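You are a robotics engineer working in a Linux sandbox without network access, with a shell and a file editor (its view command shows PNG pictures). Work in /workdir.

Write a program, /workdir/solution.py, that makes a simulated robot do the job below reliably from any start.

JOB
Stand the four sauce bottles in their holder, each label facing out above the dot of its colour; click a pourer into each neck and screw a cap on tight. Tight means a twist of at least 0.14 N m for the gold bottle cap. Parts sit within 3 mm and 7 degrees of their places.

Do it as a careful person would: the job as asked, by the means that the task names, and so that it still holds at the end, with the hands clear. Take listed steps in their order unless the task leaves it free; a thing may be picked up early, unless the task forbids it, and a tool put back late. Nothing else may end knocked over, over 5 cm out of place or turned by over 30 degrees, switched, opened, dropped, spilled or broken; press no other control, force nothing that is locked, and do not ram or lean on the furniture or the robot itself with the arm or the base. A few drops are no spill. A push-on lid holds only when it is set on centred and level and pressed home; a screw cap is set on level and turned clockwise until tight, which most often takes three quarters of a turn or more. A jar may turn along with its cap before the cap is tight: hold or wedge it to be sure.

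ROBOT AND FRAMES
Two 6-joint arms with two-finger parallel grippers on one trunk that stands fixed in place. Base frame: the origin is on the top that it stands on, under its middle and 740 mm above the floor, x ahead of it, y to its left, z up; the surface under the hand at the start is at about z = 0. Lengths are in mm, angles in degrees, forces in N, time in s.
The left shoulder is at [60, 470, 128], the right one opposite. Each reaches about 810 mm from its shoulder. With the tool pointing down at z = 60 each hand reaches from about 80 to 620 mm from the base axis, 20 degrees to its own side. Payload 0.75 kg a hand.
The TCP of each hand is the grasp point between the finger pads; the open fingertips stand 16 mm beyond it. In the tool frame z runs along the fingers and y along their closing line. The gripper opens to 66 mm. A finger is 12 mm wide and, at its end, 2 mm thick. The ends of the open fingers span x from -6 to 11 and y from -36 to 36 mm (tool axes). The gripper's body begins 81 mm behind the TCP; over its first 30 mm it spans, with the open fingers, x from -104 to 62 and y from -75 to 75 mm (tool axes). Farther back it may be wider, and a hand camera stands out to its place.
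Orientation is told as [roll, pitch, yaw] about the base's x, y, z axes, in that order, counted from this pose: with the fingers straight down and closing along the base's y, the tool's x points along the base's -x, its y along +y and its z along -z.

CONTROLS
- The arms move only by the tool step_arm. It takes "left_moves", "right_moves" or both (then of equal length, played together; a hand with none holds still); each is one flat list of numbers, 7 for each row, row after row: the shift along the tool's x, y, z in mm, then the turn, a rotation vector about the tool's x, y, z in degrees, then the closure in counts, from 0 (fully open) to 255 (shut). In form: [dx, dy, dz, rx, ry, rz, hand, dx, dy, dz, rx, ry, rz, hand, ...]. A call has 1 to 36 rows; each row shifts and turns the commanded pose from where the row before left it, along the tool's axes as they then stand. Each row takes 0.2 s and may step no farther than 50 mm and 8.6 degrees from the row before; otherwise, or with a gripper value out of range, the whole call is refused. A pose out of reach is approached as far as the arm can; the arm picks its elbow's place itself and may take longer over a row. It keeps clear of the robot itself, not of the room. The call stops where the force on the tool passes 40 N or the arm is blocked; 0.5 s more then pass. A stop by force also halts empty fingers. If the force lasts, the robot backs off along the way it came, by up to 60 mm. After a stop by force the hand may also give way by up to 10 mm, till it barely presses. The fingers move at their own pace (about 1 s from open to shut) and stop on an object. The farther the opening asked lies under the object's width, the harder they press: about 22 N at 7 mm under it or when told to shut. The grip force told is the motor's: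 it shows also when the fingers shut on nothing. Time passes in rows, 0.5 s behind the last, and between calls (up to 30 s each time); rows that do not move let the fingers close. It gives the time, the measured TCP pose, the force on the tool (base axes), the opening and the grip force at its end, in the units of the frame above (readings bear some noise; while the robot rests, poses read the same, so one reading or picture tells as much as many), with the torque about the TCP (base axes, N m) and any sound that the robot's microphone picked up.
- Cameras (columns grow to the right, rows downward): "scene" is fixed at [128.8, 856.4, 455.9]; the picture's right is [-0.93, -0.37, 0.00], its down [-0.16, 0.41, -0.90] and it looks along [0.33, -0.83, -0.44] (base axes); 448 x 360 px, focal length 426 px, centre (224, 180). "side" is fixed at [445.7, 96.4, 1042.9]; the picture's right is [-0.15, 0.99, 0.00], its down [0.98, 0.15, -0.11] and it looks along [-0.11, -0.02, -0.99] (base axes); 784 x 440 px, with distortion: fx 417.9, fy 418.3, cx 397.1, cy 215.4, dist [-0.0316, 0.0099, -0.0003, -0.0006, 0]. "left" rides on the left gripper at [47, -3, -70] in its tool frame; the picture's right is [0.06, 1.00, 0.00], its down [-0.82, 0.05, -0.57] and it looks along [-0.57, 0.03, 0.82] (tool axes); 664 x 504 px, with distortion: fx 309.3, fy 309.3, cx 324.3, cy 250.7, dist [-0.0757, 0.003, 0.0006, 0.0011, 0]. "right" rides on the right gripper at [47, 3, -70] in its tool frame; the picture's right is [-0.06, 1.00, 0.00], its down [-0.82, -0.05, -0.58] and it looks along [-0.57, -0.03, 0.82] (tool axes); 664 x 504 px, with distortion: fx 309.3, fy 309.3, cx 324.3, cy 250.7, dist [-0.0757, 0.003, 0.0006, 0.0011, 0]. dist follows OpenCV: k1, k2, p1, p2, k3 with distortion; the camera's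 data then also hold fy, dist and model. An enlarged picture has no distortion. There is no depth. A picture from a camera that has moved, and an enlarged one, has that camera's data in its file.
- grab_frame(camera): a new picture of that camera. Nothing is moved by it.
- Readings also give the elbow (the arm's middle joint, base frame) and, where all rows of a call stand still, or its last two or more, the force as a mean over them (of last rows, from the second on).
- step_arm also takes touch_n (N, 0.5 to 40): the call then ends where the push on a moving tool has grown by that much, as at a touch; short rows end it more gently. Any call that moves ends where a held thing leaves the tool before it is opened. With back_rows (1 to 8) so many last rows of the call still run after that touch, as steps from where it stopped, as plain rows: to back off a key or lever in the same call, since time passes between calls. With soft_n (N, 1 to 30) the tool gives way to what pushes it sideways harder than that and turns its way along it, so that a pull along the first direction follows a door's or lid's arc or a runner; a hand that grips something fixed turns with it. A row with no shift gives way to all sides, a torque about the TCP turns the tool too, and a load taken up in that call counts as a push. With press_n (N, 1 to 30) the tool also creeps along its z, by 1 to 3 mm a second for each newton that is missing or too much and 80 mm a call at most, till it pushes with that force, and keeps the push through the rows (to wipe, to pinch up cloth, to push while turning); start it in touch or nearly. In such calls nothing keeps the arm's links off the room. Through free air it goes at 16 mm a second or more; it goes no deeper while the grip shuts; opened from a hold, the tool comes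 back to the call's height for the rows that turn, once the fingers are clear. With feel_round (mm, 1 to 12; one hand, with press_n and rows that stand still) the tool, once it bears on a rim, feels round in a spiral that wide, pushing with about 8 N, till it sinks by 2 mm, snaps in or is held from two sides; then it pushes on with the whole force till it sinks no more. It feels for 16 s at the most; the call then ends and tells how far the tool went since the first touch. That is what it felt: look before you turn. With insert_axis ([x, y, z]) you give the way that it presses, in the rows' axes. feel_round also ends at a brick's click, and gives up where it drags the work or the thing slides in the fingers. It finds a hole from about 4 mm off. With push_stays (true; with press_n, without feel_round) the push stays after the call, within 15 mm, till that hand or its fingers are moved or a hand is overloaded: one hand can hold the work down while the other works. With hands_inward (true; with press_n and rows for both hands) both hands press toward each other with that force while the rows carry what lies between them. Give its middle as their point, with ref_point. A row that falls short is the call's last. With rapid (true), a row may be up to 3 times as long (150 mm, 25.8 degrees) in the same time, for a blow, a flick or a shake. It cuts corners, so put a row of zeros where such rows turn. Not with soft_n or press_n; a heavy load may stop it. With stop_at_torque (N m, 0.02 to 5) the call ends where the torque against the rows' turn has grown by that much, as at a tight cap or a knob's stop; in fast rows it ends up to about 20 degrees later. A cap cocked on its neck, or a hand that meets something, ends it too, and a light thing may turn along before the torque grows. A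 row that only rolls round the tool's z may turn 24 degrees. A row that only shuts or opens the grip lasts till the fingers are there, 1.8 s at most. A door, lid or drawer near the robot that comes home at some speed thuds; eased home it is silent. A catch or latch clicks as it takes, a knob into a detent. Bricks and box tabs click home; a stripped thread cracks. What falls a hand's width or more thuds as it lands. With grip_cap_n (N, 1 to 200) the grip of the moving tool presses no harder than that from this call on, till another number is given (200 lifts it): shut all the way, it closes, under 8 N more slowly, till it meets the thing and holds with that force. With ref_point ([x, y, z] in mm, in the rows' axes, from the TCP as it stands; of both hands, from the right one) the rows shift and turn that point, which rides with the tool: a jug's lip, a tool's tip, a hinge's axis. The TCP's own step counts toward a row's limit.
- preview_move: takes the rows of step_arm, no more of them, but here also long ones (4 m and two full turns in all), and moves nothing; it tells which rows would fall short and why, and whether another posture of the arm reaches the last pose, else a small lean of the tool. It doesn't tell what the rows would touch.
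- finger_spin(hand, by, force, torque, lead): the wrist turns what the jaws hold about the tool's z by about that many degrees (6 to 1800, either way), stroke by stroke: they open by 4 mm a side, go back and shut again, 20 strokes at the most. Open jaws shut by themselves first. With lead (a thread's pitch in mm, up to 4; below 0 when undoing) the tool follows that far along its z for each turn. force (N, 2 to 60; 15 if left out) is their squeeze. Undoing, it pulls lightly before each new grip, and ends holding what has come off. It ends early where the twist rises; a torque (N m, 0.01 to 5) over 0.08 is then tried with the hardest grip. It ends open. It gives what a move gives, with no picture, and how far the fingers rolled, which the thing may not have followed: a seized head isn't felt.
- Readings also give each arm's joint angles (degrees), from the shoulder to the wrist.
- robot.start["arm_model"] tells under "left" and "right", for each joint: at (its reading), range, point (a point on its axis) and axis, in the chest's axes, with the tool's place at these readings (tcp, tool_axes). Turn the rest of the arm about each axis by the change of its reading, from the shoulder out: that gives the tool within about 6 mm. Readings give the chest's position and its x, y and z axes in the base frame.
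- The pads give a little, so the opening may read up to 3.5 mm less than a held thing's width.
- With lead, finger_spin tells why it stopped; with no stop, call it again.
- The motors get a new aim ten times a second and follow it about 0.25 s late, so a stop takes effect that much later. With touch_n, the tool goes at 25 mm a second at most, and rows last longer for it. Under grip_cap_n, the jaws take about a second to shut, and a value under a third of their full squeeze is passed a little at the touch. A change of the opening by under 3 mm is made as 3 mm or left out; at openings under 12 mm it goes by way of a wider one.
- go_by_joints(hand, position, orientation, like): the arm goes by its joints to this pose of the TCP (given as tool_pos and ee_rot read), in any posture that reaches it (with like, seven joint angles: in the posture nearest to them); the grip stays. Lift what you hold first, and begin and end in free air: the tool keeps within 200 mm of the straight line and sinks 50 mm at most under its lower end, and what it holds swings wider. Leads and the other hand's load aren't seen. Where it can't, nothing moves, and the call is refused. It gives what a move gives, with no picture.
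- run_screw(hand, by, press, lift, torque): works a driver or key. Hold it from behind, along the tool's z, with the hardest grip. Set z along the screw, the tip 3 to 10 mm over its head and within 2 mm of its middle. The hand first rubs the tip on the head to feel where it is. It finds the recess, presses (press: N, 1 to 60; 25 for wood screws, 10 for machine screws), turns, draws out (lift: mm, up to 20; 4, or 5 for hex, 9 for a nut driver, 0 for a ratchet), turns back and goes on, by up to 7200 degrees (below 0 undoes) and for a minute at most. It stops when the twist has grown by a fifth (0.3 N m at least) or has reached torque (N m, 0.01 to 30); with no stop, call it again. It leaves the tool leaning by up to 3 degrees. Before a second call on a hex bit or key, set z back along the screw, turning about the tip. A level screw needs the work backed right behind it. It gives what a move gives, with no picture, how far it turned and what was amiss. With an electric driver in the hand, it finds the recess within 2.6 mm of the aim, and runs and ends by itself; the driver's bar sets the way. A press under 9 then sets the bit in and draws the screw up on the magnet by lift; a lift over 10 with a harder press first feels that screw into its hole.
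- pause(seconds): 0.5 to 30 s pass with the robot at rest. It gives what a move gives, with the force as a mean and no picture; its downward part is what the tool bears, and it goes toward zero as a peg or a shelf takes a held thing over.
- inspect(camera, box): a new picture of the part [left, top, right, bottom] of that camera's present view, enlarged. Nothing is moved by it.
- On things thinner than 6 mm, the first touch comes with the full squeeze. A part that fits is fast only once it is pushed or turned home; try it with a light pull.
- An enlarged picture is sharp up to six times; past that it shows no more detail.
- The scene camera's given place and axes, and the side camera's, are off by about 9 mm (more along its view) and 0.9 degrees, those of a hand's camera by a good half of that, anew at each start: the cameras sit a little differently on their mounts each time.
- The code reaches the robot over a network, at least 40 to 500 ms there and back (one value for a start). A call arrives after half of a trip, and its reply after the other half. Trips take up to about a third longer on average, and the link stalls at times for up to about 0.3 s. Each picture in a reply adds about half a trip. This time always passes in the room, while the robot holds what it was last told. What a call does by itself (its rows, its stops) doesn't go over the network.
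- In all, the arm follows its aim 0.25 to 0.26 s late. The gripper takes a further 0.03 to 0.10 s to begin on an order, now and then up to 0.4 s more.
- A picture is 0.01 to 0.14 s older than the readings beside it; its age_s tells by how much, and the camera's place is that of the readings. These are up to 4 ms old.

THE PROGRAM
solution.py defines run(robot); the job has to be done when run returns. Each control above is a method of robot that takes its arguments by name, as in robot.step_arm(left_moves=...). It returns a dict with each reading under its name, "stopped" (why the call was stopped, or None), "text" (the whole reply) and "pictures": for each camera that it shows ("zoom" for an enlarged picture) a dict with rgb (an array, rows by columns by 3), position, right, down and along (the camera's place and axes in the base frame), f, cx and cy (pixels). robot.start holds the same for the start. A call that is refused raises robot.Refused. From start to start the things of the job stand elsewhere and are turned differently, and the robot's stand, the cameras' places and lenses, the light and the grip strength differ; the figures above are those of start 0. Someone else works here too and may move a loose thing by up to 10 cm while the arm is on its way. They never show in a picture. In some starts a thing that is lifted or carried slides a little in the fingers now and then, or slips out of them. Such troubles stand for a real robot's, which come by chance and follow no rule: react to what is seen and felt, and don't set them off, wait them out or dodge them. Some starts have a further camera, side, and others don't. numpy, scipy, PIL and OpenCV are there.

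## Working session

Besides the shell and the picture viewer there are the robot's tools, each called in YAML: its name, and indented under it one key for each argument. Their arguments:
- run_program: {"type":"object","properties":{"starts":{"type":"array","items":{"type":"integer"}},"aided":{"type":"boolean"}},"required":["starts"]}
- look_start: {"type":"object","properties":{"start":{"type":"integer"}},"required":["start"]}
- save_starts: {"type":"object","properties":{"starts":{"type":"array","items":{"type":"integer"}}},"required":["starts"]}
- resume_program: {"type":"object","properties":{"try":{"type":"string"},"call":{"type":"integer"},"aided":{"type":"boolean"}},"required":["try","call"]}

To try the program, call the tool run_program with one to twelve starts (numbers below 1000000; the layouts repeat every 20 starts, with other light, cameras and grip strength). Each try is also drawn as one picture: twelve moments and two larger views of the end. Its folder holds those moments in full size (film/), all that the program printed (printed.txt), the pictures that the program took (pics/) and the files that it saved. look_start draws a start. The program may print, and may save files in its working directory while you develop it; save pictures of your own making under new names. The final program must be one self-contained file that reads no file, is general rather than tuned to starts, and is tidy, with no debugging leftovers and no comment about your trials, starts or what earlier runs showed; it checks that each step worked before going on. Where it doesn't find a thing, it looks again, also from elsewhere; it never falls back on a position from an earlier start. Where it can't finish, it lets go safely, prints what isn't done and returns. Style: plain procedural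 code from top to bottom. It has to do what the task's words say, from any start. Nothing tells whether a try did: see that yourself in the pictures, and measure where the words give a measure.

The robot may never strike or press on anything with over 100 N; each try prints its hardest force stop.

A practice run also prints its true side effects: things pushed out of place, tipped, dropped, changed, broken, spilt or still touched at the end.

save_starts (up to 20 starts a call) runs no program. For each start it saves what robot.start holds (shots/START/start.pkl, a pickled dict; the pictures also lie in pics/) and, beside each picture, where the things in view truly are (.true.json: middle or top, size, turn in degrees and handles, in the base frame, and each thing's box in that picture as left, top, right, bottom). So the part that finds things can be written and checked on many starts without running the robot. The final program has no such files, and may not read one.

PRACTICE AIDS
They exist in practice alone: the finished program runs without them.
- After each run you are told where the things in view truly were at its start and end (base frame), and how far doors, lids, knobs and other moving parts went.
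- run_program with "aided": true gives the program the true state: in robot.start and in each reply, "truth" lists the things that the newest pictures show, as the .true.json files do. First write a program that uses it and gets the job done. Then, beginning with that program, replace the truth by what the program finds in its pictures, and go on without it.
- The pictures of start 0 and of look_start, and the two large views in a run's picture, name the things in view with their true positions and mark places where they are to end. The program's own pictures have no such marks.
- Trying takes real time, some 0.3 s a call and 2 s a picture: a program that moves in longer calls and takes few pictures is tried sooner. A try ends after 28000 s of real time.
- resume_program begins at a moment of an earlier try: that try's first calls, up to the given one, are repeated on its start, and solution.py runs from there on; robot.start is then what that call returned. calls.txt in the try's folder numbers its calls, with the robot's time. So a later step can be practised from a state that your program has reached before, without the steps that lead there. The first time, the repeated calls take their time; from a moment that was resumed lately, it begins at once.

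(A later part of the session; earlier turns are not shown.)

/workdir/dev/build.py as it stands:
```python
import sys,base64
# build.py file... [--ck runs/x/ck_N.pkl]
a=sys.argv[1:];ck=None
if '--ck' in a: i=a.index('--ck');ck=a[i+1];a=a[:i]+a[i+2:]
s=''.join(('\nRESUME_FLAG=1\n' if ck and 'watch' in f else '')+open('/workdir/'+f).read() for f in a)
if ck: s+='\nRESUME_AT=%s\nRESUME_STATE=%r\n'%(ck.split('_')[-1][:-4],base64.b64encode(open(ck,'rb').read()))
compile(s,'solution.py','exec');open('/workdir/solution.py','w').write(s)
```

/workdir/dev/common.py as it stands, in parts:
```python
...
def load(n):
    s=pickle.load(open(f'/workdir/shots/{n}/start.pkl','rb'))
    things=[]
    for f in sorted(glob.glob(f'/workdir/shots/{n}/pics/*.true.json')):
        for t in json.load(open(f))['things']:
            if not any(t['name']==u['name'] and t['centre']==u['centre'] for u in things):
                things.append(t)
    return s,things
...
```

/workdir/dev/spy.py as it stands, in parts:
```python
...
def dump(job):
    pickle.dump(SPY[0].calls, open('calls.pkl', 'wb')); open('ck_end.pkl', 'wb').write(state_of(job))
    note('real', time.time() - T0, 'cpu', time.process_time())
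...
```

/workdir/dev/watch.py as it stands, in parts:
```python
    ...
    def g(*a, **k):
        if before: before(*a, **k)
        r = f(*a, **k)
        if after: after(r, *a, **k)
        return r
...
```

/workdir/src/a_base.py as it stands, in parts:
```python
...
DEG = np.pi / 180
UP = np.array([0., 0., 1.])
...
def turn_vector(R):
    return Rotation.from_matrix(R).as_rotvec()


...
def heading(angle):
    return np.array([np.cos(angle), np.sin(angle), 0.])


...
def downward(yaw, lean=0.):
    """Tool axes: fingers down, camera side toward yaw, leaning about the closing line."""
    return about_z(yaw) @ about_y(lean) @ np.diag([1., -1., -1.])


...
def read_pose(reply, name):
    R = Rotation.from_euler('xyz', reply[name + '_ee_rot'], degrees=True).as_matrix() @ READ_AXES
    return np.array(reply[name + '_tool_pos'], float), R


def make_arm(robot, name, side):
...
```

```bash
cd /workdir; for s in 0 1 2 3 4 5 6 7 8 13 16 17; do echo "start $s: $(tail -n1 runs/016_start$s/say.txt)"; done; grep -n -B7 -A3 TROUBLE runs/016_start4/say.txt | cut -c1-200 | head -120
```

```text
start 0: 567 real 1986.51 cpu 153.90
start 1: 549 real 2027.66 cpu 192.82
start 2: 600 real 2287.64 cpu 193.36
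start 3: 515 real 2092.54 cpu 165.24
start 4: 650 real 2489.20 cpu 292.89
start 5: 531 real 2107.34 cpu 148.00
start 6: 669 real 2494.08 cpu 302.05
start 7: 504 real 1964.70 cpu 152.81
start 8: 489 real 1776.15 cpu 120.75
start 13: 533 real 2198.30 cpu 137.05
start 16: 321 real 1343.30 cpu 182.65
start 17: 484 real 1821.61 cpu 215.97
14-72   closed 42.50 33.40
15-75   in hand [ 2.56 -0.17 64.76] lean 0.6 0.69 w 42.50 at [ 269.31 -120.28  148.06] err [1.1 0.  2.1] tilt 0 dyaw 0
16-75   locate holder [262.85  13.59  -0.51] [55 0.20] err [ 0.6  0.9 -0.5] tilt 0 dyaw -0
17-79   in hand [ 2.36 -0.24 64.81] lean 0.5 0.66 w 42.50 at [329.76 -74.84  44.22] err [ 0.6 -0.5  1.2] tilt 1 dyaw 0
18-80   trim [0.56 0.59 1.05] 1
19-82   in hand [ 2.08  0.81 64.19] lean 1.5 0.57 w 42.70 at [332.27 -71.41  29.54] err [2.1 1.9 1.5] tilt 1 dyaw -0
20-85   in hand [ 2.01  0.84 64.2 ] lean 0.6 0.59 w 42.70 at [ 268.95 -118.75  146.5 ] err [0.8 0.5 1.5] tilt 2 dyaw -0
21:85 TROUBLE a holder is not where it was 0.59 [58 0.21]
22-85 == done [0 0 0 0] clock 211.30
23-85 SET DOWN [ 480. -265.    0.]
24-88   in hand [ 1.94  0.86 64.22] lean 0.3 0.56 w 42.70 at [ 478.28 -264.57   33.61] err [2.1 2.7 1.6] tilt 1 dyaw -0
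--
205-414   step {'stop_at_torque': 0.25} roll -9 foot [330.11 -74.85  97.53] tq -0.02 w 30.80 stopped in row 18 (right hand): the torque grew by the amount asked; the commanded pose is now the measured
206-415   step {} roll -7 foot [330.46 -75.13  97.53] tq 0.43 w 30.80 
207-416   let go at [330.35 -75.02  97.53] [2.60 4.40 3.30]
208-420   locate cap [332.81 -72.19 102.19] 0.82 err [1.6 2.1 2.2] tilt 0
209-420 == done [3 2 2 2] clock 960.00
210-420 PICK cap right [ 304.29 -205.49   -0.  ] lean 0 cost 2
211-423   locate cap [ 303.83 -205.47    0.  ] 0.99 err [ 2.6 -0.2  0. ] tilt 0
212:425 TROUBLE a cap is not where it was None None
213-425 == done [3 2 2 2] clock 972.30
214-452 stock p(0,0) h(265,13) l(507,26) b(288,-13) b(240,42) b(194,100) b(335,-72) p(241,42) p(335,-72) p(288,-13) p(194,100) c(336,-71) c(362,-177) c(394,-225) c(96,-318)
215-452 PICK cap right [ 394.14 -225.18    0.  ] lean 0 cost 3
--
280-564   let go at [240.01  43.83  97.28] [-1.90 5.60 -5.00]
281-568   locate cap [240.03  42.57  99.25] 0.76 err [-0.2 -0.1 -0.8] tilt 0
282-568 == done [3 3 3 2] clock 1326.40
283-568 PICK cap right [  96.14 -317.51   -0.  ] lean 7 cost 3
284-572   locate cap [  95.49 -317.64   -0.  ] 1.00 err [ 3.3 -1.4 -0. ] tilt 0
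285-574   locate cap [  95.32 -317.71    0.9 ] 0.99 err [ 3.1 -1.4  0.9] tilt 0
286-575   trim [ -2.7    2.12 -23.06] 0
287:576 TROUBLE the fingers missed a cap 0.99 [41 0.71]
288-576 == done [3 3 3 2] clock 1346.40
289-576   let go at [  97.16 -320.77   26.09] [1.30 0.80 5.70]
290-605 stock p(0,0) h(265,13) l(507,26) b(288,-13) b(241,42) b(195,101) b(335,-72) p(240,42) p(335,-72) p(287,-14) p(195,100) c(336,-71) c(241,43) c(287,-14) c(96,-318)
291-605 PICK cap right [  95.62 -317.75   -0.  ] lean 7 cost 3
292-607   locate cap [  95.56 -317.47    0.  ] 1.00 err [ 3.4 -1.2  0. ] tilt 0
293-609   locate cap [  95.36 -317.47    1.07] 1.00 err [ 3.2 -1.2  1.1] tilt 0
294-610   trim [ -2.26   1.37 -23.38] 0
295:611 TROUBLE the fingers missed a cap 1.00 [44 0.76]
296-611 == done [3 3 3 2] clock 1428.00
297-611   let go at [  96.17 -319.9    26.1 ] [-0.70 0.20 6.40]
298-640 stock p(0,0) h(265,13) l(507,26) b(288,-13) b(241,42) b(195,100) b(335,-72) p(240,42) p(335,-72) p(286,-14) p(195,100) c(336,-71) c(240,43) c(287,-14) c(96,-317)
299-640 PICK cap right [  96.36 -317.28   -0.  ] lean 7 cost 3
300-642   locate cap [  95.34 -317.74    0.  ] 1.00 err [ 3.1 -1.5  0. ] tilt 0
301-644   locate cap [  95.43 -317.5     0.72] 1.00 err [ 3.2 -1.2  0.7] tilt 0
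302-645   trim [ -0.92   1.43 -25.14] 0
303:646 TROUBLE the fingers missed a cap 1.00 [46 0.78]
304-646 == done [3 3 3 2] clock 1509.70
305-646   let go at [  94.89 -319.22   28.29] [0.80 -2.60 5.80]
306-650 == done [3 3 3 2] clock 1518.40
```

```bash
cd /workdir && for s in 6 17; do echo "--- $s"; grep -n -B6 -A2 TROUBLE runs/016_start$s/say.txt | cut -c1-200 | head -42; done
```

```text
--- 6
273-481 PICK cap right [232.64  49.62  -0.  ] lean 0 cost 3
274-484   locate cap [232.97  49.99  -0.  ] 0.93 err [ 0.4  0.9 -0. ] tilt 0
275-486   locate cap [232.43  49.89   1.47] 0.86 err [-0.2  0.8  1.5] tilt 0
276-487   trim [-0.42  0.66 -0.12] 0
277-488   closed 31.80 32.70
278-491   in hand [ 2.55 -0.07 26.91] lean 1.4 0.59 w 31.80 at [ 354.74 -189.85  147.72] err [1.1 1.1 2.7] tilt 1
279:491 TROUBLE a pourer is not where it was 0.66 [31 0.55]
280-491 == done [3 3 3 2] clock 1133.50
281-491 SET DOWN [225.  20.   0.]
--
285-524 PICK cap right [227.33  20.7    0.  ] lean 0 cost 3
286-526   locate cap [227.85  21.11   0.  ] 0.94 err [0.2 1.1 0. ] tilt 0
287-528   locate cap [227.28  20.91   1.46] 0.88 err [-0.3  0.9  1.5] tilt 0
288-530   trim [0.09 1.03 2.53] 1
289-531   closed 31.80 32.50
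290-534   in hand [ 1.65 -0.   24.02] lean 0.9 0.54 w 30.90 at [ 355.2  -192.37  152.42] err [0.6 0.6 2.4] tilt 1
291:534 TROUBLE a pourer is not where it was 0.68 [36 0.64]
292-534 == done [3 3 3 2] clock 1239.80
293-534 SET DOWN [225.  20.   0.]
--
297-566 PICK cap right [225.85  20.11   0.  ] lean 0 cost 3
298-568   locate cap [226.03  20.63   0.  ] 0.93 err [0.4 0.6 0. ] tilt 0
299-570   locate cap [225.69  20.69   1.29] 0.86 err [0.1 0.6 1.3] tilt 0
300-573   trim [0.03 1.01 2.53] 2
301-574   closed 30.90 33.40
302-577   in hand [ 1.19  0.02 25.59] lean 0.7 0.55 w 30.90 at [ 353.85 -192.65  149.86] err [-0.8  0.3  0.9] tilt 1
303:577 TROUBLE a pourer is not where it was 0.69 [31 0.55]
304-577 == done [3 3 3 2] clock 1346.20
305-577 SET DOWN [225.  20.   0.]
--
309-610 PICK cap right [225.92  19.74   0.  ] lean 0 cost 3
310-612   locate cap [226.44  20.21   0.  ] 0.94 err [-0.2  1.2  0. ] tilt 0
311-614   locate cap [225.89  20.09   1.21] 0.87 err [-0.7  1.   1.2] tilt 0
312-616   trim [-0.7   0.64  2.46] 1
313-617   closed 30.90 33.20
314-620   in hand [ 3.01 -0.17 24.01] lean 0.4 0.58 w 30.90 at [ 355.75 -190.03  151.53] err [1.1 1.9 2.5] tilt 1
315:620 TROUBLE a pourer is not where it was 0.64 [33 0.59]
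316-620 == done [3 3 3 2] clock 1451.80
317-620 SET DOWN [225.  20.   0.]
--
321-652 PICK cap right [226.63  21.21   0.  ] lean 0 cost 3
322-654   locate cap [226.86  21.27   0.  ] 0.95 err [0.2 1.2 0. ] tilt 0
--- 17
149-296   step {'press_n': 20, 'feel_round': 3} roll -160 foot [429.78 -82.97 106.52] tq 0.02 w 11.90 the right tool went since the first touch: [2.5, 1.8, -1.0] | heard: snap | stopped in row 10 (rig
150-296   let go at [429.78 -82.97 106.52] [4.20 4.50 5.10]
151-299   locate pourer [425.88 -86.07 106.62] 0.82 err [-1.3  0.   1.6] tilt 0
152-299 == done [2 1 2 2] clock 713.80
153-299 PICK pourer left [442.22 185.91   0.  ] lean 0 cost 2
154-302   locate pourer [442.11 186.1    0.  ] 1.00 err [0.9 0.2 0. ] tilt 0
155:304 TROUBLE a pourer is not where it was None None
156-304 == done [2 1 2 2] clock 736.10
157-330 stock p(0,0) h(373,-33) l(567,116) b(451,-110) b(291,44) b(399,-59) b(344,-8) p(292,43) p(452,-110) p(345,-9) c(483,-134) p(485,128) c(471,-208) c(524,-266) c(164,-71)
--
167-344 PICK pourer right [225.44 -23.78   0.  ] lean 0 cost 4
168-347   locate pourer [225.38 -26.33   0.  ] 1.00 err [-0.8  0.8  0. ] tilt 0
169-349   locate pourer [225.76 -26.66   1.  ] 1.00 err [-0.5  0.4  1. ] tilt 0
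170-350   trim [0.54 0.33 0.44] 0
171-351   closed 12.20 32.70
172-354   in hand [ 3.65 -0.3  26.68] lean 0.3 0.51 w 12.20 at [378.87 -71.24 158.54] err [0.6 0.9 4.5] tilt 1
173:354 TROUBLE a bottle is not where it was 0.18 [9 0.11]
174-354 == done [2 1 2 2] clock 857.40
175-354 SET DOWN [255. -85.   0.]
--
179-386 PICK pourer right [252.89 -82.86   0.  ] lean 0 cost 4
180-388   locate pourer [253.33 -83.42   0.  ] 1.00 err [-0.9  0.7  0. ] tilt 0
181-390   locate pourer [253.4  -83.65   1.56] 1.00 err [-0.8  0.5  1.6] tilt 0
182-391   trim [-0.07 -0.82 -0.18] 0
183-392   closed 12.20 32.90
184-395   in hand [ 3.57 -0.3  27.28] lean 1.4 0.56 w 12.20 at [378.54 -74.55 170.82] err [0.3 1.6 4.8] tilt 2
185:395 TROUBLE a bottle is not where it was 0.17 [12 0.15]
186-395 == done [2 1 2 2] clock 957.50
187-395 SET DOWN [255. -85.   0.]
--
191-427 PICK pourer right [254.52 -81.78   0.  ] lean 0 cost 4
192-429   locate pourer [254.92 -82.69   0.  ] 1.00 err [-1.3  0.4  0. ] tilt 0
193-431   locate pourer [254.76 -82.67   1.22] 1.00 err [-1.5  0.4  1.2] tilt 0
194-432   trim [0.36 0.28 0.27] 0
195-433   closed 11.90 33.30
196-436   in hand [ 2.5  0.  30. ] lean 1.5 0.47 w 11.90 at [376.92 -73.79 167.78] err [-0.3  0.3  0.8] tilt 2
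197:436 TROUBLE a bottle is not where it was 0.19 [8 0.11]
198-436 == done [2 1 2 2] clock 1056.30
199-436 SET DOWN [255. -85.   0.]
--
203-468 PICK pourer right [254.18 -82.21   0.  ] lean 0 cost 4
204-470   locate pourer [254.58 -83.13   0.  ] 1.00 err [-0.6 -0.   0. ] tilt 0
```

```bash
cd /workdir && for s in 1 2; do echo "--- $s"; head -24 runs/016_start$s/say.txt | cut -c1-180;  grep -n -B4 -A3 TROUBLE runs/016_start$s/say.txt | cut -c1-200 | head -42; done; echo; echo --- 16; grep -v "in hand\|trim\|closed" runs/016_start16/say.txt | cut -c1-180 | head -64
```

```text
--- 1
45 survey [431.82  86.89   0.  ] 119.12 shift [ 7.82 -0.11  0.  ]
45 stock p(0,0) h(432,87) l(555,119) b(397,-311) b(210,47) b(427,349) b(307,454) p(279,391) p(185,161) p(294,69) p(207,102) c(438,-168) c(345,-134) c(199,-130) c(194,-236)
47 dots 119.12 [0 1 2 3]
47 == done [0 0 0 0] clock 115.40
47 PICK holder left [431.82  86.89   0.  ] lean 0 cost 6
49   locate holder [431.67  87.2   -0.51] [209 0.77] err [-0.2  0.3 -0.5] tilt 0 dyaw 0
51 TROUBLE a holder is not where it was None None
51 == done [0 0 0 0] clock 130.10
77 stock p(0,0) h(436,154) l(555,119) b(396,-311) b(209,47) b(427,349) b(307,453) p(294,69) p(184,161) p(279,391) p(206,102) c(437,-168) c(344,-134) c(199,-130) c(195,-235)
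77 PICK holder left [436.07 154.24  -0.  ] lean 0 cost 5
80   locate holder [435.09 153.93  -0.16] [208 0.77] err [ 0.3  0.  -0.2] tilt 0 dyaw -0
82   locate holder [435.37 154.2    0.15] [151 0.57] err [0.5 0.3 0.2] tilt 0 dyaw -0
83   trim [ 0.34 -0.81 -0.64] 0
84   closed 29.10 30.60
91   let go at [396.19 195.97   0.09] [3.70 -2.60 13.60]
95   locate holder [396.17 195.91   0.02] [206 0.76] err [0.4 0.  0. ] tilt 0 dyaw 0
95 == done [0 0 0 0] clock 225.30
98 label [ 396.17 -311.13   -0.  ] [ 0.38  0.    0.   -0.6 ] [ 0.42 -1.41] err [-1.6 -1.  -0. ] tilt 0 dyaw 0
103 label [211.08  49.45  -0.  ] [ 0.  -0.6 -0.6 -0.6] [0.45 0.07] err [ 1.3  1.6 -0. ] tilt 0 dyaw -4
107 label [426.3  348.66   0.  ] [ 0.39 -0.6  -0.6   0.  ] [-0.16  0.62] err [-0.5 -0.2  0. ] tilt 0 dyaw 1
109 label [307.04 452.89   0.  ] [ 0.48 -0.6   0.    0.  ] [1.18 0.15] err [-0.8  0.   0. ] tilt 0 dyaw -1
109 PICK bottle left [307.04 452.89   0.  ] lean 0 cost 3
111   locate bottle [307.25 453.34   0.  ] 0.94 err [-0.6  0.5  0. ] tilt 0 dyaw -1
113   locate bottle [307.22 453.36   0.81] 0.99 err [-0.6  0.5  0.8] tilt 0 dyaw -1
3-47 dots 119.12 [0 1 2 3]
4-47 == done [0 0 0 0] clock 115.40
5-47 PICK holder left [431.82  86.89   0.  ] lean 0 cost 6
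6-49   locate holder [431.67  87.2   -0.51] [209 0.77] err [-0.2  0.3 -0.5] tilt 0 dyaw 0
7:51 TROUBLE a holder is not where it was None None
8-51 == done [0 0 0 0] clock 130.10
9-77 stock p(0,0) h(436,154) l(555,119) b(396,-311) b(209,47) b(427,349) b(307,453) p(294,69) p(184,161) p(279,391) p(206,102) c(437,-168) c(344,-134) c(199,-130) c(195,-235)
10-77 PICK holder left [436.07 154.24  -0.  ] lean 0 cost 5
--- 2
45 survey [168.71 112.33   0.  ] -0.39 shift [-2.29  0.33  0.  ]
45 stock p(0,0) h(169,112) l(513,-31) b(504,351) b(191,-353) b(460,209) b(550,-316) p(216,239) p(377,314) p(322,-91) p(457,13) c(373,-30) c(289,2) c(304,-265) c(164,-45)
45 dots -0.39 [0 1 2 3]
45 == done [0 0 0 0] clock 84.20
45 PICK holder left [168.71 112.33   0.  ] lean 0 cost 8
47   locate holder [168.67 112.53   0.25] [188 0.70] err [-0.   0.2  0.2] tilt 0 dyaw 1
49   locate holder [168.91 112.32   0.17] [90 0.34] err [ 0.2 -0.   0.2] tilt 0 dyaw 0
50   trim [0.13 0.14 0.08] 0
51   closed 29.00 31.70
58   let go at [250.06 125.3   -0.69] [-8.30 14.00 -2.50]
62   locate holder [250.62 125.49  -0.44] [198 0.73] err [-0.1  2.2 -0.4] tilt 0 dyaw 1
62 == done [0 0 0 0] clock 145.70
66 label [503.05 349.16  -0.  ] [ 0.6  0.  -0.6 -0.6] [1.44 0.22] err [-4.7  7.8 -0. ] tilt 0 dyaw -1
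71 label [ 189.2 -347.8    0. ] [ 0.46 -1.11 -0.6   0.  ] [ 0.49 -0.12] err [4.5 4.9 0. ] tilt 0 dyaw 3
75 label [459.35 211.06  -0.  ] [ 0.36 -0.6   0.    0.  ] [-0.14  0.57] err [-1.4  9.7 -0. ] tilt 0 dyaw 1
84 TROUBLE a bottle is not where it was 0.27 [21 0.23]
84 == done [0 0 0 0] clock 193.80
110 stock p(0,0) h(250,124) l(513,-31) b(503,351) b(460,209) b(191,-353) b(550,-315) p(322,-91) p(378,313) p(457,12) p(216,239) c(373,-31) c(305,-265) c(290,0) c(165,-45)
110 PICK bottle left [502.78 350.58   0.  ] lean 0 cost 3
113   locate bottle [502.99 350.59   0.  ] 0.96 err [-4.7  9.3  0. ] tilt 0 dyaw 0
115   locate bottle [503.2  350.61  -0.61] 0.91 err [-4.5  9.3 -0.6] tilt 0 dyaw -0
116   trim [-0.24 -0.23  0.14] 0
117   closed 42.60 31.70
120   in hand [ 2.43  0.11 74.34] lean 1.0 0.72 w 42.60 at [274.07 205.29 134.59] err [-0.6  3.   0.6] tilt 1 dyaw 1
12-62 == done [0 0 0 0] clock 145.70
13-66 label [503.05 349.16  -0.  ] [ 0.6  0.  -0.6 -0.6] [1.44 0.22] err [-4.7  7.8 -0. ] tilt 0 dyaw -1
14-71 label [ 189.2 -347.8    0. ] [ 0.46 -1.11 -0.6   0.  ] [ 0.49 -0.12] err [4.5 4.9 0. ] tilt 0 dyaw 3
15-75 label [459.35 211.06  -0.  ] [ 0.36 -0.6   0.    0.  ] [-0.14  0.57] err [-1.4  9.7 -0. ] tilt 0 dyaw 1
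16:84 TROUBLE a bottle is not where it was 0.27 [21 0.23]
17-84 == done [0 0 0 0] clock 193.80
18-110 stock p(0,0) h(250,124) l(513,-31) b(503,351) b(460,209) b(191,-353) b(550,-315) p(322,-91) p(378,313) p(457,12) p(216,239) c(373,-31) c(305,-265) c(290,0) c(165,-45)
19-110 PICK bottle left [502.78 350.58   0.  ] lean 0 cost 3

--- 16
45 survey [226.72 -18.72   0.  ] 176.08 shift [ 4.72 -1.72  0.  ]
45 stock p(0,0) h(227,-19) l(447,-13) b(264,95) b(171,-304) b(104,257) b(445,-403) p(382,253) p(234,168) p(307,248) p(138,125) c(358,-384) c(215,-209) c(322,-297) c(130,-172)
45 dots 356.08 [0 1 2 3]
45 == done [0 0 0 0] clock 88.80
45 PICK holder right [226.72 -18.72   0.  ] lean 0 cost 7
48   locate holder [226.97 -18.4    0.12] [240 0.87] err [0.3 0.3 0.1] tilt 0 dyaw 0
50 TROUBLE a holder is not where it was 0.93 None
50 == done [0 0 0 0] clock 130.60
77 stock p(0,0) h(258,-99) l(447,-13) b(264,95) b(172,-304) b(105,256) b(446,-404) p(137,125) p(307,248) p(382,252) p(234,169) c(216,-208) c(359,-385) c(323,-297) c(131,-172)
77 PICK holder right [257.72 -98.53   0.  ] lean 0 cost 5
79   locate holder [258.07 -98.06   0.24] [241 0.88] err [-0.6 -0.3  0.2] tilt 0 dyaw -0
81   locate holder [258.37 -98.21   0.25] [102 0.38] err [-0.3 -0.5  0.3] tilt 0 dyaw -1
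92   let go at [ 282.06 -108.4    -2.18] [1.20 2.30 5.90]
96   locate holder [ 282.25 -107.91    0.27] [208 0.76] err [-0.5  0.8  0.3] tilt 0 dyaw -0
96 == done [0 0 0 0] clock 235.00
98 label [264.01  94.99   0.  ] [ 0.6 -0.6  0.   0. ] [1.24 0.18] err [ 0.3 -0.3  0. ] tilt 0 dyaw 0
100 label [ 171.9  -302.66   -0.  ] [ 0.48 -0.6   0.    0.  ] [ 0.38 -1.45] err [-0.8  2.1 -0. ] tilt 0 dyaw -1
103 label [102.44 256.47   0.  ] [ 0.6 -0.6  0.   0. ] [-0.15  0.67] err [0.7 1.2 0. ] tilt 0 dyaw 0
106 label [ 445.2  -403.93    0.  ] [ 0.49  0.    0.   -0.6 ] [ 0.42 -0.06] err [-0.5 -1.2  0. ] tilt 0 dyaw 0
106 PICK bottle right [ 171.9  -302.66   -0.  ] lean 0 cost 3
108   locate bottle [ 171.38 -304.47    0.  ] 0.96 err [-1.3  0.3  0. ] tilt 0 dyaw -1
110   locate bottle [ 171.19 -304.21    1.05] 0.92 err [-1.5  0.5  1. ] tilt 0 dyaw -1
115   locate holder [ 282.34 -107.35   -0.55] [89 0.33] err [-0.4  1.4 -0.6] tilt 0 dyaw -0
123   locate holder [ 282.64 -107.47   -0.46] [86 0.32] err [-0.1  1.3 -0.5] tilt 0 dyaw -0
132   let go at [ 319.3  -106.48   11.66] None
136   locate bottle [ 319.26 -109.1     9.54] 0.91 err [-0.5 -0.4 -0.5] tilt 0 dyaw -0
138 label [ 320.17 -108.07    9.54] [ 0.69  0.    0.   -0.6 ] [ 0.35 -1.57] err [ 0.4  0.6 -0.5] tilt 0 dyaw -0
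138 == done [0 0 1 0] clock 324.40
138 PICK bottle right [ 445.2  -403.93    0.  ] lean 0 cost 4
140   locate bottle [ 444.6  -403.24    0.  ] 0.96 err [-1.1 -0.5  0. ] tilt 0 dyaw -2
142   locate bottle [ 444.2  -403.61    1.5 ] 0.92 err [-1.5 -0.9  1.5] tilt 0 dyaw -2
147   locate holder [ 282.05 -108.16    0.11] [156 0.60] err [-0.7 -0.4  0.1] tilt 0 dyaw -0
155   let go at [ 171.13 -107.97   10.2 ] None
159   locate bottle [ 170.77 -107.97   10.11] 0.97 err [-0.9  0.8  0.1] tilt 0 dyaw -1
161 label [ 170.94 -107.73   10.11] [0.85 0.   0.   0.  ] [ 0.6  -0.21] err [-0.8  1.   0.1] tilt 0 dyaw 0
161 == done [1 0 1 0] clock 363.70
161 PICK bottle left [264.01  94.99   0.  ] lean 0 cost 3
164   locate bottle [264.31  94.92   0.  ] 0.93 err [ 0.6 -0.4  0. ] tilt 0 dyaw 0
166   locate bottle [264.18  95.3    0.95] 0.93 err [0.5 0.  0.9] tilt 0 dyaw 0
168 SET DOWN [240.  20.   0.]
172   let go at [238.96  21.29   0.05] [2.30 -6.10 14.10]
175 == done [1 0 1 0] clock 396.30
175 PICK bottle right [238.96  21.29   0.  ] lean 0 cost 5
178   locate bottle [238.25  23.25   0.  ] 0.99 err [-0.5 -0.   0. ] tilt 0 dyaw 0
180   locate bottle [238.5   22.84   1.  ] 0.97 err [-0.2 -0.4  1. ] tilt 0 dyaw 1
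187 TROUBLE a holder is not where it was 0.35 [74 0.22]
187 == done [1 0 1 0] clock 422.30
187 SET DOWN [240.  20.   0.]
191   let go at [240.76  21.18  -0.87] [3.80 12.70 11.90]
220 stock p(0,0) h(282,-109) l(447,-13) b(319,-109) b(171,-108) b(242,21) b(104,257) p(234,169) p(306,248) p(138,125) p(381,252) c(358,-384) c(216,-208) c(322,-297) c(130,-172)
220 PICK bottle right [241.76  21.44   0.  ] lean 0 cost 4
222   locate bottle [241.28  21.4    0.  ] 0.98 err [0.6 0.1 0. ] tilt 0 dyaw 0
224   locate bottle [240.88  20.84   0.91] 0.97 err [ 0.2 -0.4  0.9] tilt 0 dyaw -1
229 TROUBLE a holder is not where it was 0.41 [78 0.23]
229 == done [1 0 1 0] clock 527.00
229 SET DOWN [240.   5.   0.]
233   let go at [239.33   4.02   0.36] [1.60 5.40 13.90]
262 stock p(0,0) h(282,-109) l(447,-13) b(319,-110) b(171,-109) b(240,4) b(104,257) p(138,125) p(234,169) p(307,248) p(382,252) c(216,-209) c(359,-384) c(323,-297) c(131,-172)
262 PICK bottle right [239.59   4.04   0.  ] lean 0 cost 4
264   locate bottle [238.89   3.84   0.  ] 0.96 err [ 0.2 -0.4  0. ] tilt 0 dyaw -2
266   locate bottle [239.09   3.44   1.15] 0.95 err [ 0.4 -0.8  1.2] tilt 0 dyaw -1
271 TROUBLE a holder is not where it was 0.48 [76 0.23]
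271 == done [1 0 1 0] clock 629.10
271 SET DOWN [240.   5.   0.]
```

```bash
cd /workdir && cat > /tmp/a2.py <<'E'
import pickle,sys,numpy as np
np.set_printoptions(precision=1,suppress=True,linewidth=200)
C=pickle.load(open('/workdir/runs/%s/calls.pkl'%sys.argv[1],'rb'))
for c in C:
    if int(sys.argv[2])<=c[0]<=int(sys.argv[3]):
        r=c[3]; kw=c[2]; h='left' if 'left_moves' in kw or kw.get('hand')=='left' or kw.get('camera')=='left' else 'right'
        print(c[0],c[1],h,len(kw.get(h+'_moves',[]))//7,{k:v for k,v in kw.items() if 'moves' not in k and k not in('position','orientation','like','hand')},r.get(h+'_tool_pos'),r.get(h+'_ee_rot'),r.get(h+'_force'),r.get(h+'_grip_width'),r.get(h+'_joint angles'),' | '.join(l for l in r['text'].split('\n') if not l.startswith(('left_','right_','chest','clock','truth','left joints','right joints')))[:400])
E
python3 /tmp/a2.py 016_start4 571 577
```

```text
571 step_arm right 11 {} [112.2, -324.5, 136.4] [-1.8, 7.0, -0.9] [2.2, 1.0, 6.7] 65.8 [63.1, -34.5, 0.0, 138.8, 5.6, 80.4, 62.7] 
572 grab_frame right 0 {'camera': 'right'} None None None None None taken
573 step_arm right 7 {} [104.0, -324.4, 65.7] [-1.7, 6.9, -0.8] [3.0, -1.5, 6.8] 51.7 [65.8, -28.3, 0.0, 149.8, 6.3, 63.0, 63.4] right hand out of reach, approached as far as the arm can: row 5 (row 5: the arm would meet the robot's body; short by 6.0 mm and 0.0 degrees)
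574 grab_frame right 0 {'camera': 'right'} None None None None None taken
575 step_arm right 8 {} [100.9, -326.5, 52.1] [-2.4, 7.5, -1.4] [1.4, -0.4, 8.0] 51.7 [66.0, -26.2, 0.0, 151.6, 7.0, 60.0, 63.4] right hand out of reach, approached as far as the arm can: row 3 (row 3: the arm would meet the robot's body; short by 7.0 mm and 0.0 degrees)
576 step_arm right 2 {} [100.2, -327.1, 51.3] [-2.5, 7.6, -1.3] [1.3, 0.8, 5.7] 0.0 [66.2, -26.1, 0.0, 151.7, 7.0, 59.9, 63.5] 
577 step_arm right 7 {} [102.7, -329.1, 80.6] [-4.0, 8.2, -1.6] [-1.1, 2.6, -8.8] 16.1 [65.0, -29.4, 0.0, 147.4, 6.4, 69.1, 63.6] 
```

```bash
cd /workdir && sed -n '/== done \[1 1 1 1\]/,$p' runs/016_start8/say.txt | cut -c1-215 | sed -n '1,26p;58,110p'
```

```text
183 == done [1 1 1 1] clock 359.90
183 PICK pourer left [204.06 213.54   0.  ] lean 0 cost 2
186   locate pourer [203.55 213.69   0.  ] 1.00 err [1.1 1.3 0. ] tilt 0
188   locate pourer [203.62 213.85   0.68] 1.00 err [1.2 1.4 0.7] tilt 0
189   trim [0.62 0.08 0.27] 0
190   closed 12.00 33.60
193   in hand [ 3.4  -0.17 25.75] lean 0.6 0.54 w 12.00 at [369.48  53.16 165.1 ] err [ 1.  -1.3  3.1] tilt 1
193   locate bottle [374.22  29.17   9.29] 0.87 err [ 0.8  0.8 -0.7] tilt 0 dyaw -2
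196   in hand [ 3.5  -0.19 25.43] lean 0.1 0.52 w 12.00 at [373.72  28.62 118.88] err [ 1.3 -1.8  3.9] tilt 0
199   trim [-0.28 -0.09 -1.24] 3
200   step {'press_n': 20, 'feel_round': 3} roll -160 foot [375.66  26.36 108.5 ] tq -0.01 w 12.00 the left tool went since the first touch: [0.4, -0.3, -1.5] | heard: snap | stopped in row 10 (left hand): it sank a
200   let go at [375.66  26.36 108.5 ] [1.10 -1.60 1.70]
203   locate pourer [374.54  28.89 106.17] 1.00 err [0.1 0.5 1.2] tilt 0
203 == done [1 1 1 2] clock 406.90
203 PICK pourer right [456.72 -80.41   0.  ] lean 0 cost 6
207   locate pourer [457.   -80.11   0.  ] 1.00 err [-0.4  0.5  0. ] tilt 0
209   locate pourer [457.51 -80.17   0.99] 1.00 err [0.1 0.4 1. ] tilt 0
210   trim [-0.22 -0.64 -0.41] 0
211   closed 12.20 33.30
214   in hand [ 4.55 -0.19 26.13] lean 1.5 0.59 w 12.20 at [ 356.9  -199.5   146.79] err [0.5 1.1 3.8] tilt 1
214   locate bottle [ 374.8  -193.12   10.65] 0.97 err [-0.6  0.5  0.7] tilt 0 dyaw 0
217   in hand [ 4.55 -0.19 26.13] lean 0.2 0.48 w 12.20 at [ 374.43 -193.56  119.85] err [1.  2.  2.9] tilt 1
217   trim [ 0.37  0.44 -0.2 ] 0
218   step {'press_n': 20, 'feel_round': 3} roll -160 foot [ 380.08 -189.7   107.27] tq -0.03 w 12.20 the right tool went since the first touch: [3.5, 2.4, -2.1] | heard: snap | stopped in row 10 (right hand): it sa
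218   let go at [ 380.08 -189.7   107.27] [-4.30 -4.20 -1.50]
221   locate pourer [ 374.47 -192.28  105.65] 0.98 err [0.  1.3 0.7] tilt 0
269 == done [2 2 1 2] clock 564.80
269 PICK pourer right [239.67  18.18   0.  ] lean 0 cost 3
272   locate pourer [239.95  17.76   0.  ] 1.00 err [0.5 1.3 0. ] tilt 0
274   locate pourer [239.85  17.74   0.54] 1.00 err [0.4 1.3 0.5] tilt 0
275   trim [-0.54  0.05 -0.61] 0
276   closed 12.00 32.70
279   in hand [ 3.43 -0.22 27.38] lean 0.2 0.52 w 11.80 at [355.08 -57.81 156.88] err [0.6 1.8 2.9] tilt 0
279   locate bottle [374.68 -43.6   10.53] 0.93 err [0.2 1.  0.5] tilt 0 dyaw 0
282   in hand [ 3.43 -0.22 27.38] lean 0.1 0.44 w 11.80 at [375.55 -43.93 121.11] err [1.1 1.6 3.1] tilt 0
283   trim [ 0.4   0.31 -0.19] 1
284   step {'press_n': 20, 'feel_round': 3} roll -160 foot [377.68 -41.63 107.69] tq -0.02 w 12.00 the right tool went since the first touch: [1.3, -0.2, -1.4] | heard: snap | stopped in row 10 (right hand): it sank
284   let go at [377.68 -41.63 107.69] [7.30 9.40 7.30]
287   locate pourer [374.76 -43.58 105.13] 0.98 err [0.3 1.  0.1] tilt 0
287 == done [2 2 2 2] clock 603.00
287 PICK cap right [ 268.49 -265.65   -0.  ] lean 0 cost 3
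290   locate cap [ 267.8  -265.73   -0.  ] 0.95 err [ 0.3  0.8 -0. ] tilt 0
292   locate cap [ 268.04 -265.62   -1.  ] 0.94 err [ 0.6  1.  -1. ] tilt 0
295   trim [-0.6   0.26  2.24] 2
296   closed 31.20 33.00
299   in hand [ 2.18 -0.18 25.94] lean 1.7 0.77 w 31.20 at [ 353.8  -201.53  152.77] err [-0.6  1.  -0.2] tilt 0
299   locate pourer [ 374.11 -192.49  105.29] 0.94 err [-0.3  1.1  0.3] tilt 0
302   in hand [ 1.49 -0.17 26.11] lean 0.9 0.72 w 31.20 at [ 373.65 -192.32  121.3 ] err [-0.8  1.3  0.3] tilt 2
302   trim [ 0.46 -0.17 -1.01] 0
304   step {'stop_at_torque': 0.25} roll 151 foot [ 373.81 -191.93  105.3 ] tq 0.07 w 31.00 
304   let go at [ 373.81 -191.93  105.3 ] [3.60 3.00 11.00]
308   locate cap [ 373.98 -191.99  105.14] 0.70 err [-1.5  0.6 -0.9] tilt 0
309   trim [0.48 0.27 0.37] 0
310   closed 31.70 33.30
311   step {'stop_at_torque': 0.25} roll 151 foot [ 374.5  -192.7   101.99] tq 0.06 w 31.70 
311   let go at [ 374.5  -192.7   101.99] [0.80 -1.30 8.20]
315   locate cap [ 372.8  -192.75  102.45] 0.69 err [-1.7 -0.2 -1.6] tilt 0
316   trim [0.03 0.37 2.77] 0
317   closed 31.70 33.50
318   step {'stop_at_torque': 0.25} roll 151 foot [ 373.18 -192.46   96.84] tq 0.08 w 31.50 
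318   let go at [ 373.18 -192.46   96.84] [-0.60 0.20 3.50]
322   locate cap [ 373.44 -192.95   99.84] 0.70 err [-1.   0.6 -1.2] tilt 0
323   trim [-0.33 -0.16  0.05] 0
324   closed 31.20 33.20
325   step {'stop_at_torque': 0.25} roll -9 foot [ 372.91 -193.92   98.37] tq -0.03 w 31.00 stopped in row 18 (right hand): the torque grew by the amount asked; the commanded pose is now the measured one
326   step {} roll -7 foot [ 373.06 -193.6    98.36] tq 0.42 w 31.00 
327   let go at [ 373.05 -193.53   98.36] [-1.90 -3.90 -2.90]
331   locate cap [ 373.37 -192.6    98.74] 0.69 err [-1.1 -0.  -1.3] tilt 0
331 == done [3 2 2 2] clock 709.60
331 PICK cap right [ 214.53 -221.54   -0.  ] lean 0 cost 2
334   locate cap [ 214.08 -222.77   -0.  ] 0.91 err [ 0.6  0.8 -0. ] tilt 0
336   locate cap [ 213.51 -223.24    0.76] 0.80 err [0.1 0.3 0.8] tilt 0
337   trim [ 0.37 -0.12 -0.42] 0
338   closed 31.00 32.90
341   in hand [-1.43 -0.14 31.18] lean 0.4 0.70 w 31.00 at [ 351.85 -129.79  149.  ] err [-0.6  0.8 -1. ] tilt 0
341   locate pourer [ 374.13 -117.69  105.47] 0.97 err [-0.3  0.9  0.5] tilt 0
344   in hand [-1.72 -0.13 31.33] lean 0.3 0.69 w 31.00 at [ 374.17 -118.48  118.35] err [-1.3  0.1 -0.7] tilt 1
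346   trim [ 0.07  0.03 -0.65] 2
348   step {'stop_at_torque': 0.25} roll 151 foot [ 374.1  -119.89  105.99] tq 0.05 w 31.00 
```

```bash
cd /workdir && cat > dev/stats.py <<'E'
import sys,glob,re,numpy as np,collections
np.set_printoptions(precision=1,suppress=True,linewidth=200)
num=r'(-?[\d.]+)'
def vec(s): return np.array([float(x) for x in s.split()])
D=collections.defaultdict(list)
for f in sorted(glob.glob('/workdir/runs/%s/say.txt'%sys.argv[1])):
    run=f.split('/')[-2]; kind=None; L=open(f).read().split('\n'); strokes=0
    for l in L:
        n=l.split(' ')[0]
        m=re.search(r'PICK (\w+)',l)
        if m: kind=m[1]; k=0; D['picks'].append((1,run,n))
        m=re.search(r'locate (\w+) \[(.*?)\] '+num+r' err \[(.*?)\]',l)
        if m:
            where='seated' if vec(m[2])[2]>6 else 'loose'; D['score %s %s'%(m[1],where)].append((float(m[3]),run,n))
            e=vec(m[4]); D['zerr %s %s'%(m[1],where)].append((e[2],run,n))
        m=re.search(r'locate holder \[(.*?)\] \[(\d+)',l)
        if m: D['holder count'].append((float(m[2]),run,n))
        m=re.search(r'in hand \[(.*?)\] lean '+num+' (\S+) w '+num+r' at \[(.*?)\] err \[(.*?)\] tilt (\S+)',l)
        if m:
            D['hand score '+kind].append((float(m[3]) if m[3]!='None' else 0,run,n)); g=vec(m[1]); e=vec(m[6])
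            if k==0: D['hand z '+kind].append((g[2],run,n)); D['hand x '+kind].append((g[0],run,n))
            k+=1; D['hand zerr '+kind].append((e[2],run,n)); D['tilt '+kind].append((float(m[7]),run,n))
        m=re.search(r'since the first touch: \[(.*?)\]',l)
        if m: v=vec(m[1].replace(',','')); D['feel '+kind].append((np.hypot(*v[:2]),run,n)); D['snap'].append(('snap' in l,run,n))
        m=re.search(r'step \{\} roll .* tq '+num,l)
        if m: D['confirm tq'].append((float(m[1]),run,n))
        m=re.search(r'closed '+num+' '+num,l)
        if m: D['width '+kind].append((float(m[1]),run,n)); D['grasp'].append((float(m[2]),run,n))
        m=re.search(r'trim \[(.*?)\] (\d+)',l)
        if m: v=vec(m[1]); D['trim xy'].append((np.hypot(*v[:2]),run,n)); D['trim z'].append((v[2],run,n))
for k in sorted(D):
    v=sorted(D[k]); a=np.array([x[0] for x in v],float); t=lambda x:'%.2f@%s:%s'%(x[0],x[1].split('start')[1],x[2])
    print('%-22s n=%d med %.2f | %s | %s'%(k,len(a),np.median(a),' '.join(map(t,v[:3])),' '.join(map(t,v[-3:]))))
E
python3 dev/stats.py '016_*'
```

```text
confirm tq             n=70 med 0.32 | 0.03@0:484 0.04@3:358 0.05@0:442 | 0.59@3:508 0.60@8:483 0.68@6:476
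feel pourer            n=43 med 1.22 | 0.00@7:246 0.10@1:292 0.10@4:301 | 4.24@8:218 4.79@6:343 5.00@3:280
grasp                  n=332 med 32.45 | 21.60@0:119 21.70@0:172 21.70@0:316 | 33.60@8:190 33.60@8:453 33.80@13:342
hand score bottle      n=194 med 0.63 | 0.30@17:133 0.33@17:123 0.35@16:187 | 0.82@0:103 0.82@0:94 0.88@13:175
hand score cap         n=103 med 0.74 | 0.53@7:325 0.53@7:367 0.54@6:534 | 0.92@0:414 0.93@0:354 0.94@0:351
hand score pourer      n=114 med 0.56 | 0.37@6:272 0.38@17:295 0.38@5:214 | 0.73@3:295 0.74@6:221 0.78@7:227
hand x bottle          n=73 med 2.29 | -11.33@4:159 -10.85@8:155 -7.18@13:175 | 8.39@3:122 15.80@4:196 41.52@0:122
hand x cap             n=60 med 1.05 | -4.50@2:474 -3.28@2:561 -2.74@2:391 | 3.01@6:620 3.38@3:480 5.49@5:340
hand x pourer          n=67 med 3.41 | -4.02@4:352 -0.97@3:295 -0.48@3:219 | 4.86@7:189 7.26@2:277 10.44@4:314
hand z bottle          n=73 med 66.16 | 57.99@0:122 61.86@17:123 62.52@8:155 | 71.70@3:177 74.34@2:120 76.90@13:175
hand z cap             n=60 med 28.02 | 20.23@5:340 24.01@6:620 24.02@6:534 | 30.54@13:500 31.18@8:341 32.33@0:287
hand z pourer          n=67 med 27.66 | 24.18@6:269 24.80@6:324 25.12@0:257 | 30.87@4:352 32.02@7:276 32.61@3:276
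hand zerr bottle       n=194 med 0.70 | -1.90@13:153 -1.60@17:92 -1.50@1:121 | 3.30@6:90 5.00@17:133 7.70@17:123
hand zerr cap          n=103 med 0.60 | -1.90@1:440 -1.90@7:470 -1.60@1:306 | 4.40@5:340 4.40@5:405 5.00@5:475
hand zerr pourer       n=114 med 2.90 | -3.00@5:275 -2.80@2:277 -2.30@7:189 | 4.60@6:341 4.80@17:395 4.80@17:397
holder count           n=74 med 92.00 | 55.00@4:75 56.00@5:187 59.00@4:137 | 228.00@13:47 240.00@16:48 241.00@16:79
picks                  n=216 med 1.00 | 1.00@0:110 1.00@0:126 1.00@0:150 | 1.00@8:421 1.00@8:65 1.00@8:89
score bottle loose     n=147 med 0.94 | 0.54@0:115 0.63@17:101 0.65@17:167 | 1.00@2:134 1.00@3:115 1.00@3:158
score bottle seated    n=89 med 0.92 | 0.68@6:269 0.69@6:207 0.70@13:220 | 0.99@4:147 1.00@2:229 1.00@8:109
score cap loose        n=129 med 0.93 | 0.61@5:333 0.73@13:494 0.78@1:301 | 1.00@4:609 1.00@4:642 1.00@4:644
score cap seated       n=164 med 0.79 | 0.59@3:430 0.59@7:457 0.60@0:480 | 0.92@8:472 0.92@8:488 0.93@8:479
score pourer loose     n=135 med 1.00 | 0.88@4:309 0.91@2:270 0.96@4:307 | 1.00@8:260 1.00@8:272 1.00@8:274
score pourer seated    n=81 med 0.97 | 0.70@6:346 0.72@6:444 0.75@6:313 | 1.00@13:500 1.00@17:263 1.00@8:203
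snap                   n=43 med 1.00 | 1.00@0:204 1.00@0:222 1.00@0:244 | 1.00@8:218 1.00@8:251 1.00@8:284
tilt bottle            n=194 med 1.00 | 0.00@0:143 0.00@0:184 0.00@1:121 | 3.00@17:123 3.00@17:133 4.00@16:120
tilt cap               n=103 med 1.00 | 0.00@0:337 0.00@0:399 0.00@0:503 | 2.00@8:439 3.00@3:480 3.00@4:527
tilt pourer            n=114 med 1.00 | 0.00@0:199 0.00@0:238 0.00@1:237 | 2.00@3:260 2.00@7:227 4.00@7:189
trim xy                n=470 med 0.65 | 0.03@13:373 0.04@17:90 0.08@8:346 | 2.64@4:610 3.17@8:444 3.43@4:575
trim z                 n=470 med 0.25 | -25.14@4:645 -23.38@4:610 -23.06@4:575 | 4.63@8:103 4.68@5:153 4.93@17:177
width bottle           n=73 med 42.60 | 42.40@16:112 42.40@16:144 42.40@16:168 | 42.80@0:64 42.80@0:91 42.90@0:119
width cap              n=186 med 31.60 | 30.80@4:413 30.90@1:390 30.90@1:437 | 32.00@7:336 32.00@7:364 32.00@7:436
width holder           n=6 med 29.05 | 28.80@16:85 29.00@13:51 29.00@2:51 | 29.10@1:84 29.10@6:52 29.20@17:51
width pourer           n=67 med 12.10 | 11.70@13:217 11.90@17:274 11.90@17:289 | 12.20@8:229 12.30@7:186 12.30@7:199
zerr bottle loose      n=147 med 0.00 | -1.20@7:148 -1.20@8:150 -0.90@2:136 | 3.50@3:93 3.70@2:196 3.70@5:166
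zerr bottle seated     n=89 med -0.20 | -2.30@17:183 -2.00@2:229 -1.90@0:78 | 1.50@7:276 1.60@6:235 1.60@6:269
zerr cap loose         n=129 med 0.00 | -2.30@1:433 -2.20@5:333 -1.90@0:497 | 2.50@0:332 2.70@5:398 4.10@5:467
zerr cap seated        n=164 med -0.20 | -2.50@0:323 -2.40@2:571 -2.40@7:486 | 2.70@8:465 2.80@0:532 3.10@0:555
zerr pourer loose      n=135 med 0.00 | -1.70@2:270 -1.10@2:285 -1.00@7:289 | 2.20@3:194 2.80@2:304 4.50@3:288
zerr pourer seated     n=81 med 0.70 | -0.90@2:561 -0.20@5:220 -0.20@7:315 | 1.80@6:280 2.10@0:247 2.20@0:269/workdir/dev/stats.py:18: SyntaxWarning: invalid escape sequence '\S'
  m=re.search(r'in hand \[(.*?)\] lean '+num+' (\S+) w '+num+r' at \[(.*?)\] err \[(.*?)\] tilt (\S+)',l)
```

```bash
cd /workdir && grep -h -o "heard: [a-z ,]*" runs/016_*/say.txt | sort | uniq -c; for s in 0 1 2 3 4 5 6 7 8 13; do echo "start $s"; awk '/PICK cap/{printf "\n   "} /step \{.stop_at/{match($0,/roll -?[0-9]+/); r=substr($0,RSTART+5,RLENGTH-5); match($0,/tq -?[0-9.]+/); printf " %s%s(%s)", r, (/stopped/?"!":""), substr($0,RSTART+3,RLENGTH-3)} /step \{\} roll/{match($0,/tq -?[0-9.]+/); printf " c%s", substr($0,RSTART+3,RLENGTH-3)} /locate cap \[.* 1[01][0-9]\.|locate cap \[.* 9[0-9]\.[0-9]* *\]/{split($0,a,/[][]/); n=split(a[2],b," "); split(a[4],e," "); printf " z%.0f", b[3]-e[3]}' runs/016_start$s/say.txt | grep "("; echo; done | grep -v '^$'
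```

```text
     43 heard: snap 
start 0
    151(0.00) z106 151(0.05) z104 151(0.06) z101 -12!(-0.08) c0.37 z100
    152(0.09) z106 151(0.03) z104 151(0.05) z101 -2!(-0.02) c0.46 z100
    152(0.03) z106 152(0.05) z104 151(0.09) z101 -13!(-0.08) c0.05 c0.30 c0.26 z100 -153!(-0.27) c0.09 c0.05 c0.22 z100 -155!(-0.15) c0.08 c0.18 c0.24 z100 -154!(-0.19) c0.05 c0.12 c0.26 z100 -157!(-0.16) c0.03 c0.21 c0.31 z100
    151(0.04) z109 151(0.03) z106 152(0.06) z104 151(0.05) z101 -8!(-0.02) c0.32 z100
start 1
    152(0.07) z106 151(0.06) z104 152(0.07) z101 -9!(-0.01) c0.26 c0.26 c0.21 z100 -153!(-0.28) c0.05 c0.09 c0.40 z100
    152(0.06) z106 151(0.09) z104 151(0.10) z101 -6!(-0.04) c0.42 z100
    152(0.05) z106 151(0.07) z104 151(0.07) z101 -7!(-0.07) c0.39 z100
    151(0.08) z106 151(0.03) z104 152(0.08) z101 -11!(-0.03) c0.53 z100
start 2
    152(0.06) z106 152(0.03) z104 152(0.06) z101 -8!(0.02) c0.40 z100
    152(0.04) z106 151(0.08) z104 152(0.04) z101 -9!(0.02) c0.26 c0.30 c0.28 z100 -156!(-0.01) c0.12 c0.27 c0.21 z100 -140!(-0.02) c0.55 z100
    152(-0.01) z109 151(0.07) z106 151(0.07) z104 151(0.06) z101 4!(-0.04) c0.42 z100
    152(0.09) z107 151(0.01) z104 151(0.07) z101 6!(-0.05) c0.50 z100
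start 3
    151(0.07) z106 151(0.12) z104 151(0.04) z101 -5!(-0.03) c0.04 c0.56 z100
    152(0.06) z106 151(0.05) z104 152(0.02) z101 -10!(0.00) c0.42 z100
    152(0.06) z106 151(0.02) z104 151(0.01) z101 -5!(-0.02) c0.39 z100
    152(0.01) z106 151(0.06) z104 151(0.07) z101 6!(-0.03) c0.13 c0.59 z100
start 4
    152(0.04) z106 151(0.02) z104 152(0.05) z101 -9!(-0.02) c0.43 z100
    151(0.05) z106 152(0.05) z104 151(0.06) z101 -9!(-0.04) c0.37 z100
    152(0.03) z106 151(0.05) z104 151(0.09) z101 -11!(-0.04) c0.12 c0.42 z100
start 5
    151(0.07) z106 152(0.04) z104 151(0.04) z101 -3!(-0.05) c0.41 z100
    152(0.05) z106 151(0.07) z104 152(0.02) z101 -4!(-0.05) c0.41 z100
    151(0.01) z109 151(0.07) z106 151(0.04) z104 151(0.09) z101 -6!(0.00) c0.50 z100
    151(0.08) z106 152(0.07) z104 152(0.08) z101 -7!(-0.01) c0.39 z100
start 6
    152(0.03) z106 151(0.10) z104 152(-0.02) z101 -9!(-0.03) c0.18 c0.32 z100
    152(0.03) z106 152(0.04) z104 152(0.02) z101 -8!(-0.04) c0.31 z100
    152(0.06) z106 152(0.05) z104 151(0.08) z101 -10!(-0.01) c0.25 c0.68 z100
start 7
    151(0.06) z106 151(0.05) z104 151(0.05) z101 0!(-0.09) c0.43 z100
    152(0.08) z106 151(0.02) z104 151(0.04) z101 6!(0.02) c0.09 c0.44 z100
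    152(0.02) z106 151(0.03) z104 151(0.03) z101 -7!(-0.01) c0.48 z100
    151(0.06) z106 151(0.06) z104 151(0.00) z101 -7!(0.00) c0.34 z100
start 8
    151(0.07) z106 151(0.06) z104 151(0.08) z101 -9!(-0.03) c0.42 z100
    151(0.05) z106 151(0.04) z104 151(0.05) z101 -8!(-0.07) c0.47 z100
    151(0.04) z107 151(0.05) z104 151(0.09) z101 20!(-0.06) c0.43 z100
    152(0.01) z109 151(0.05) z108 151(0.04) z105 151(0.03) z103 151(0.07) z100 -131!(-0.02) c0.60 z100
start 13
    151(0.07) z106 151(0.04) z104 151(0.06) z101 -10!(-0.04) c0.50 z100
    152(0.05) z106 151(0.08) z104 151(0.01) z101 -10!(-0.07) c0.28 c0.53 z100
    151(0.06) z106 151(0.04) z104 152(0.07) z101 -8!(-0.04) c0.57 z100
    152(0.08) z107 151(0.05) z104 152(0.03) z101 2!(-0.05) c0.44 z100
```

```bash
cd /workdir && cat > dev/e11.py <<'E'

import pickle
def run(robot):
    out=[]
    arm=make_arm(robot,'right',-1); p0,R0=read_pose(robot.start,'right')
    cases=[(arm.shoulder*[1,1,0]+heading(b*DEG)*d,y,0) for b in (70,20) for d in (130,160,190) for y in (0,45,90,135,180,225,270,315)]
    cases+=[(np.array([x,yy,0.]),y,0) for x,yy in ((90,-60),(130,-30),(70,-150)) for y in (90,135,180,225,270)]
    for at,yaw,lean in cases:
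        R=downward(yaw*DEG,lean*DEG); top=at+UP*240
        rows=[[*R0.T@(top-p0),*turn_vector(R0.T@R)/DEG,0]]+[[0,0,20,0,0,0,0]]*11
        try: t=robot.preview_move(right_moves=[float(v) for r in rows for v in r])['text']
        except Exception as e: t='EXC '+str(e)
        out.append((at,yaw,lean,t))
    pickle.dump(out,open('out.pkl','wb'))
    print(out[0][3][:600])
E
python3 dev/build.py src/a_base.py src/b_pic.py dev/e11.py
```

```text
(no output)
```

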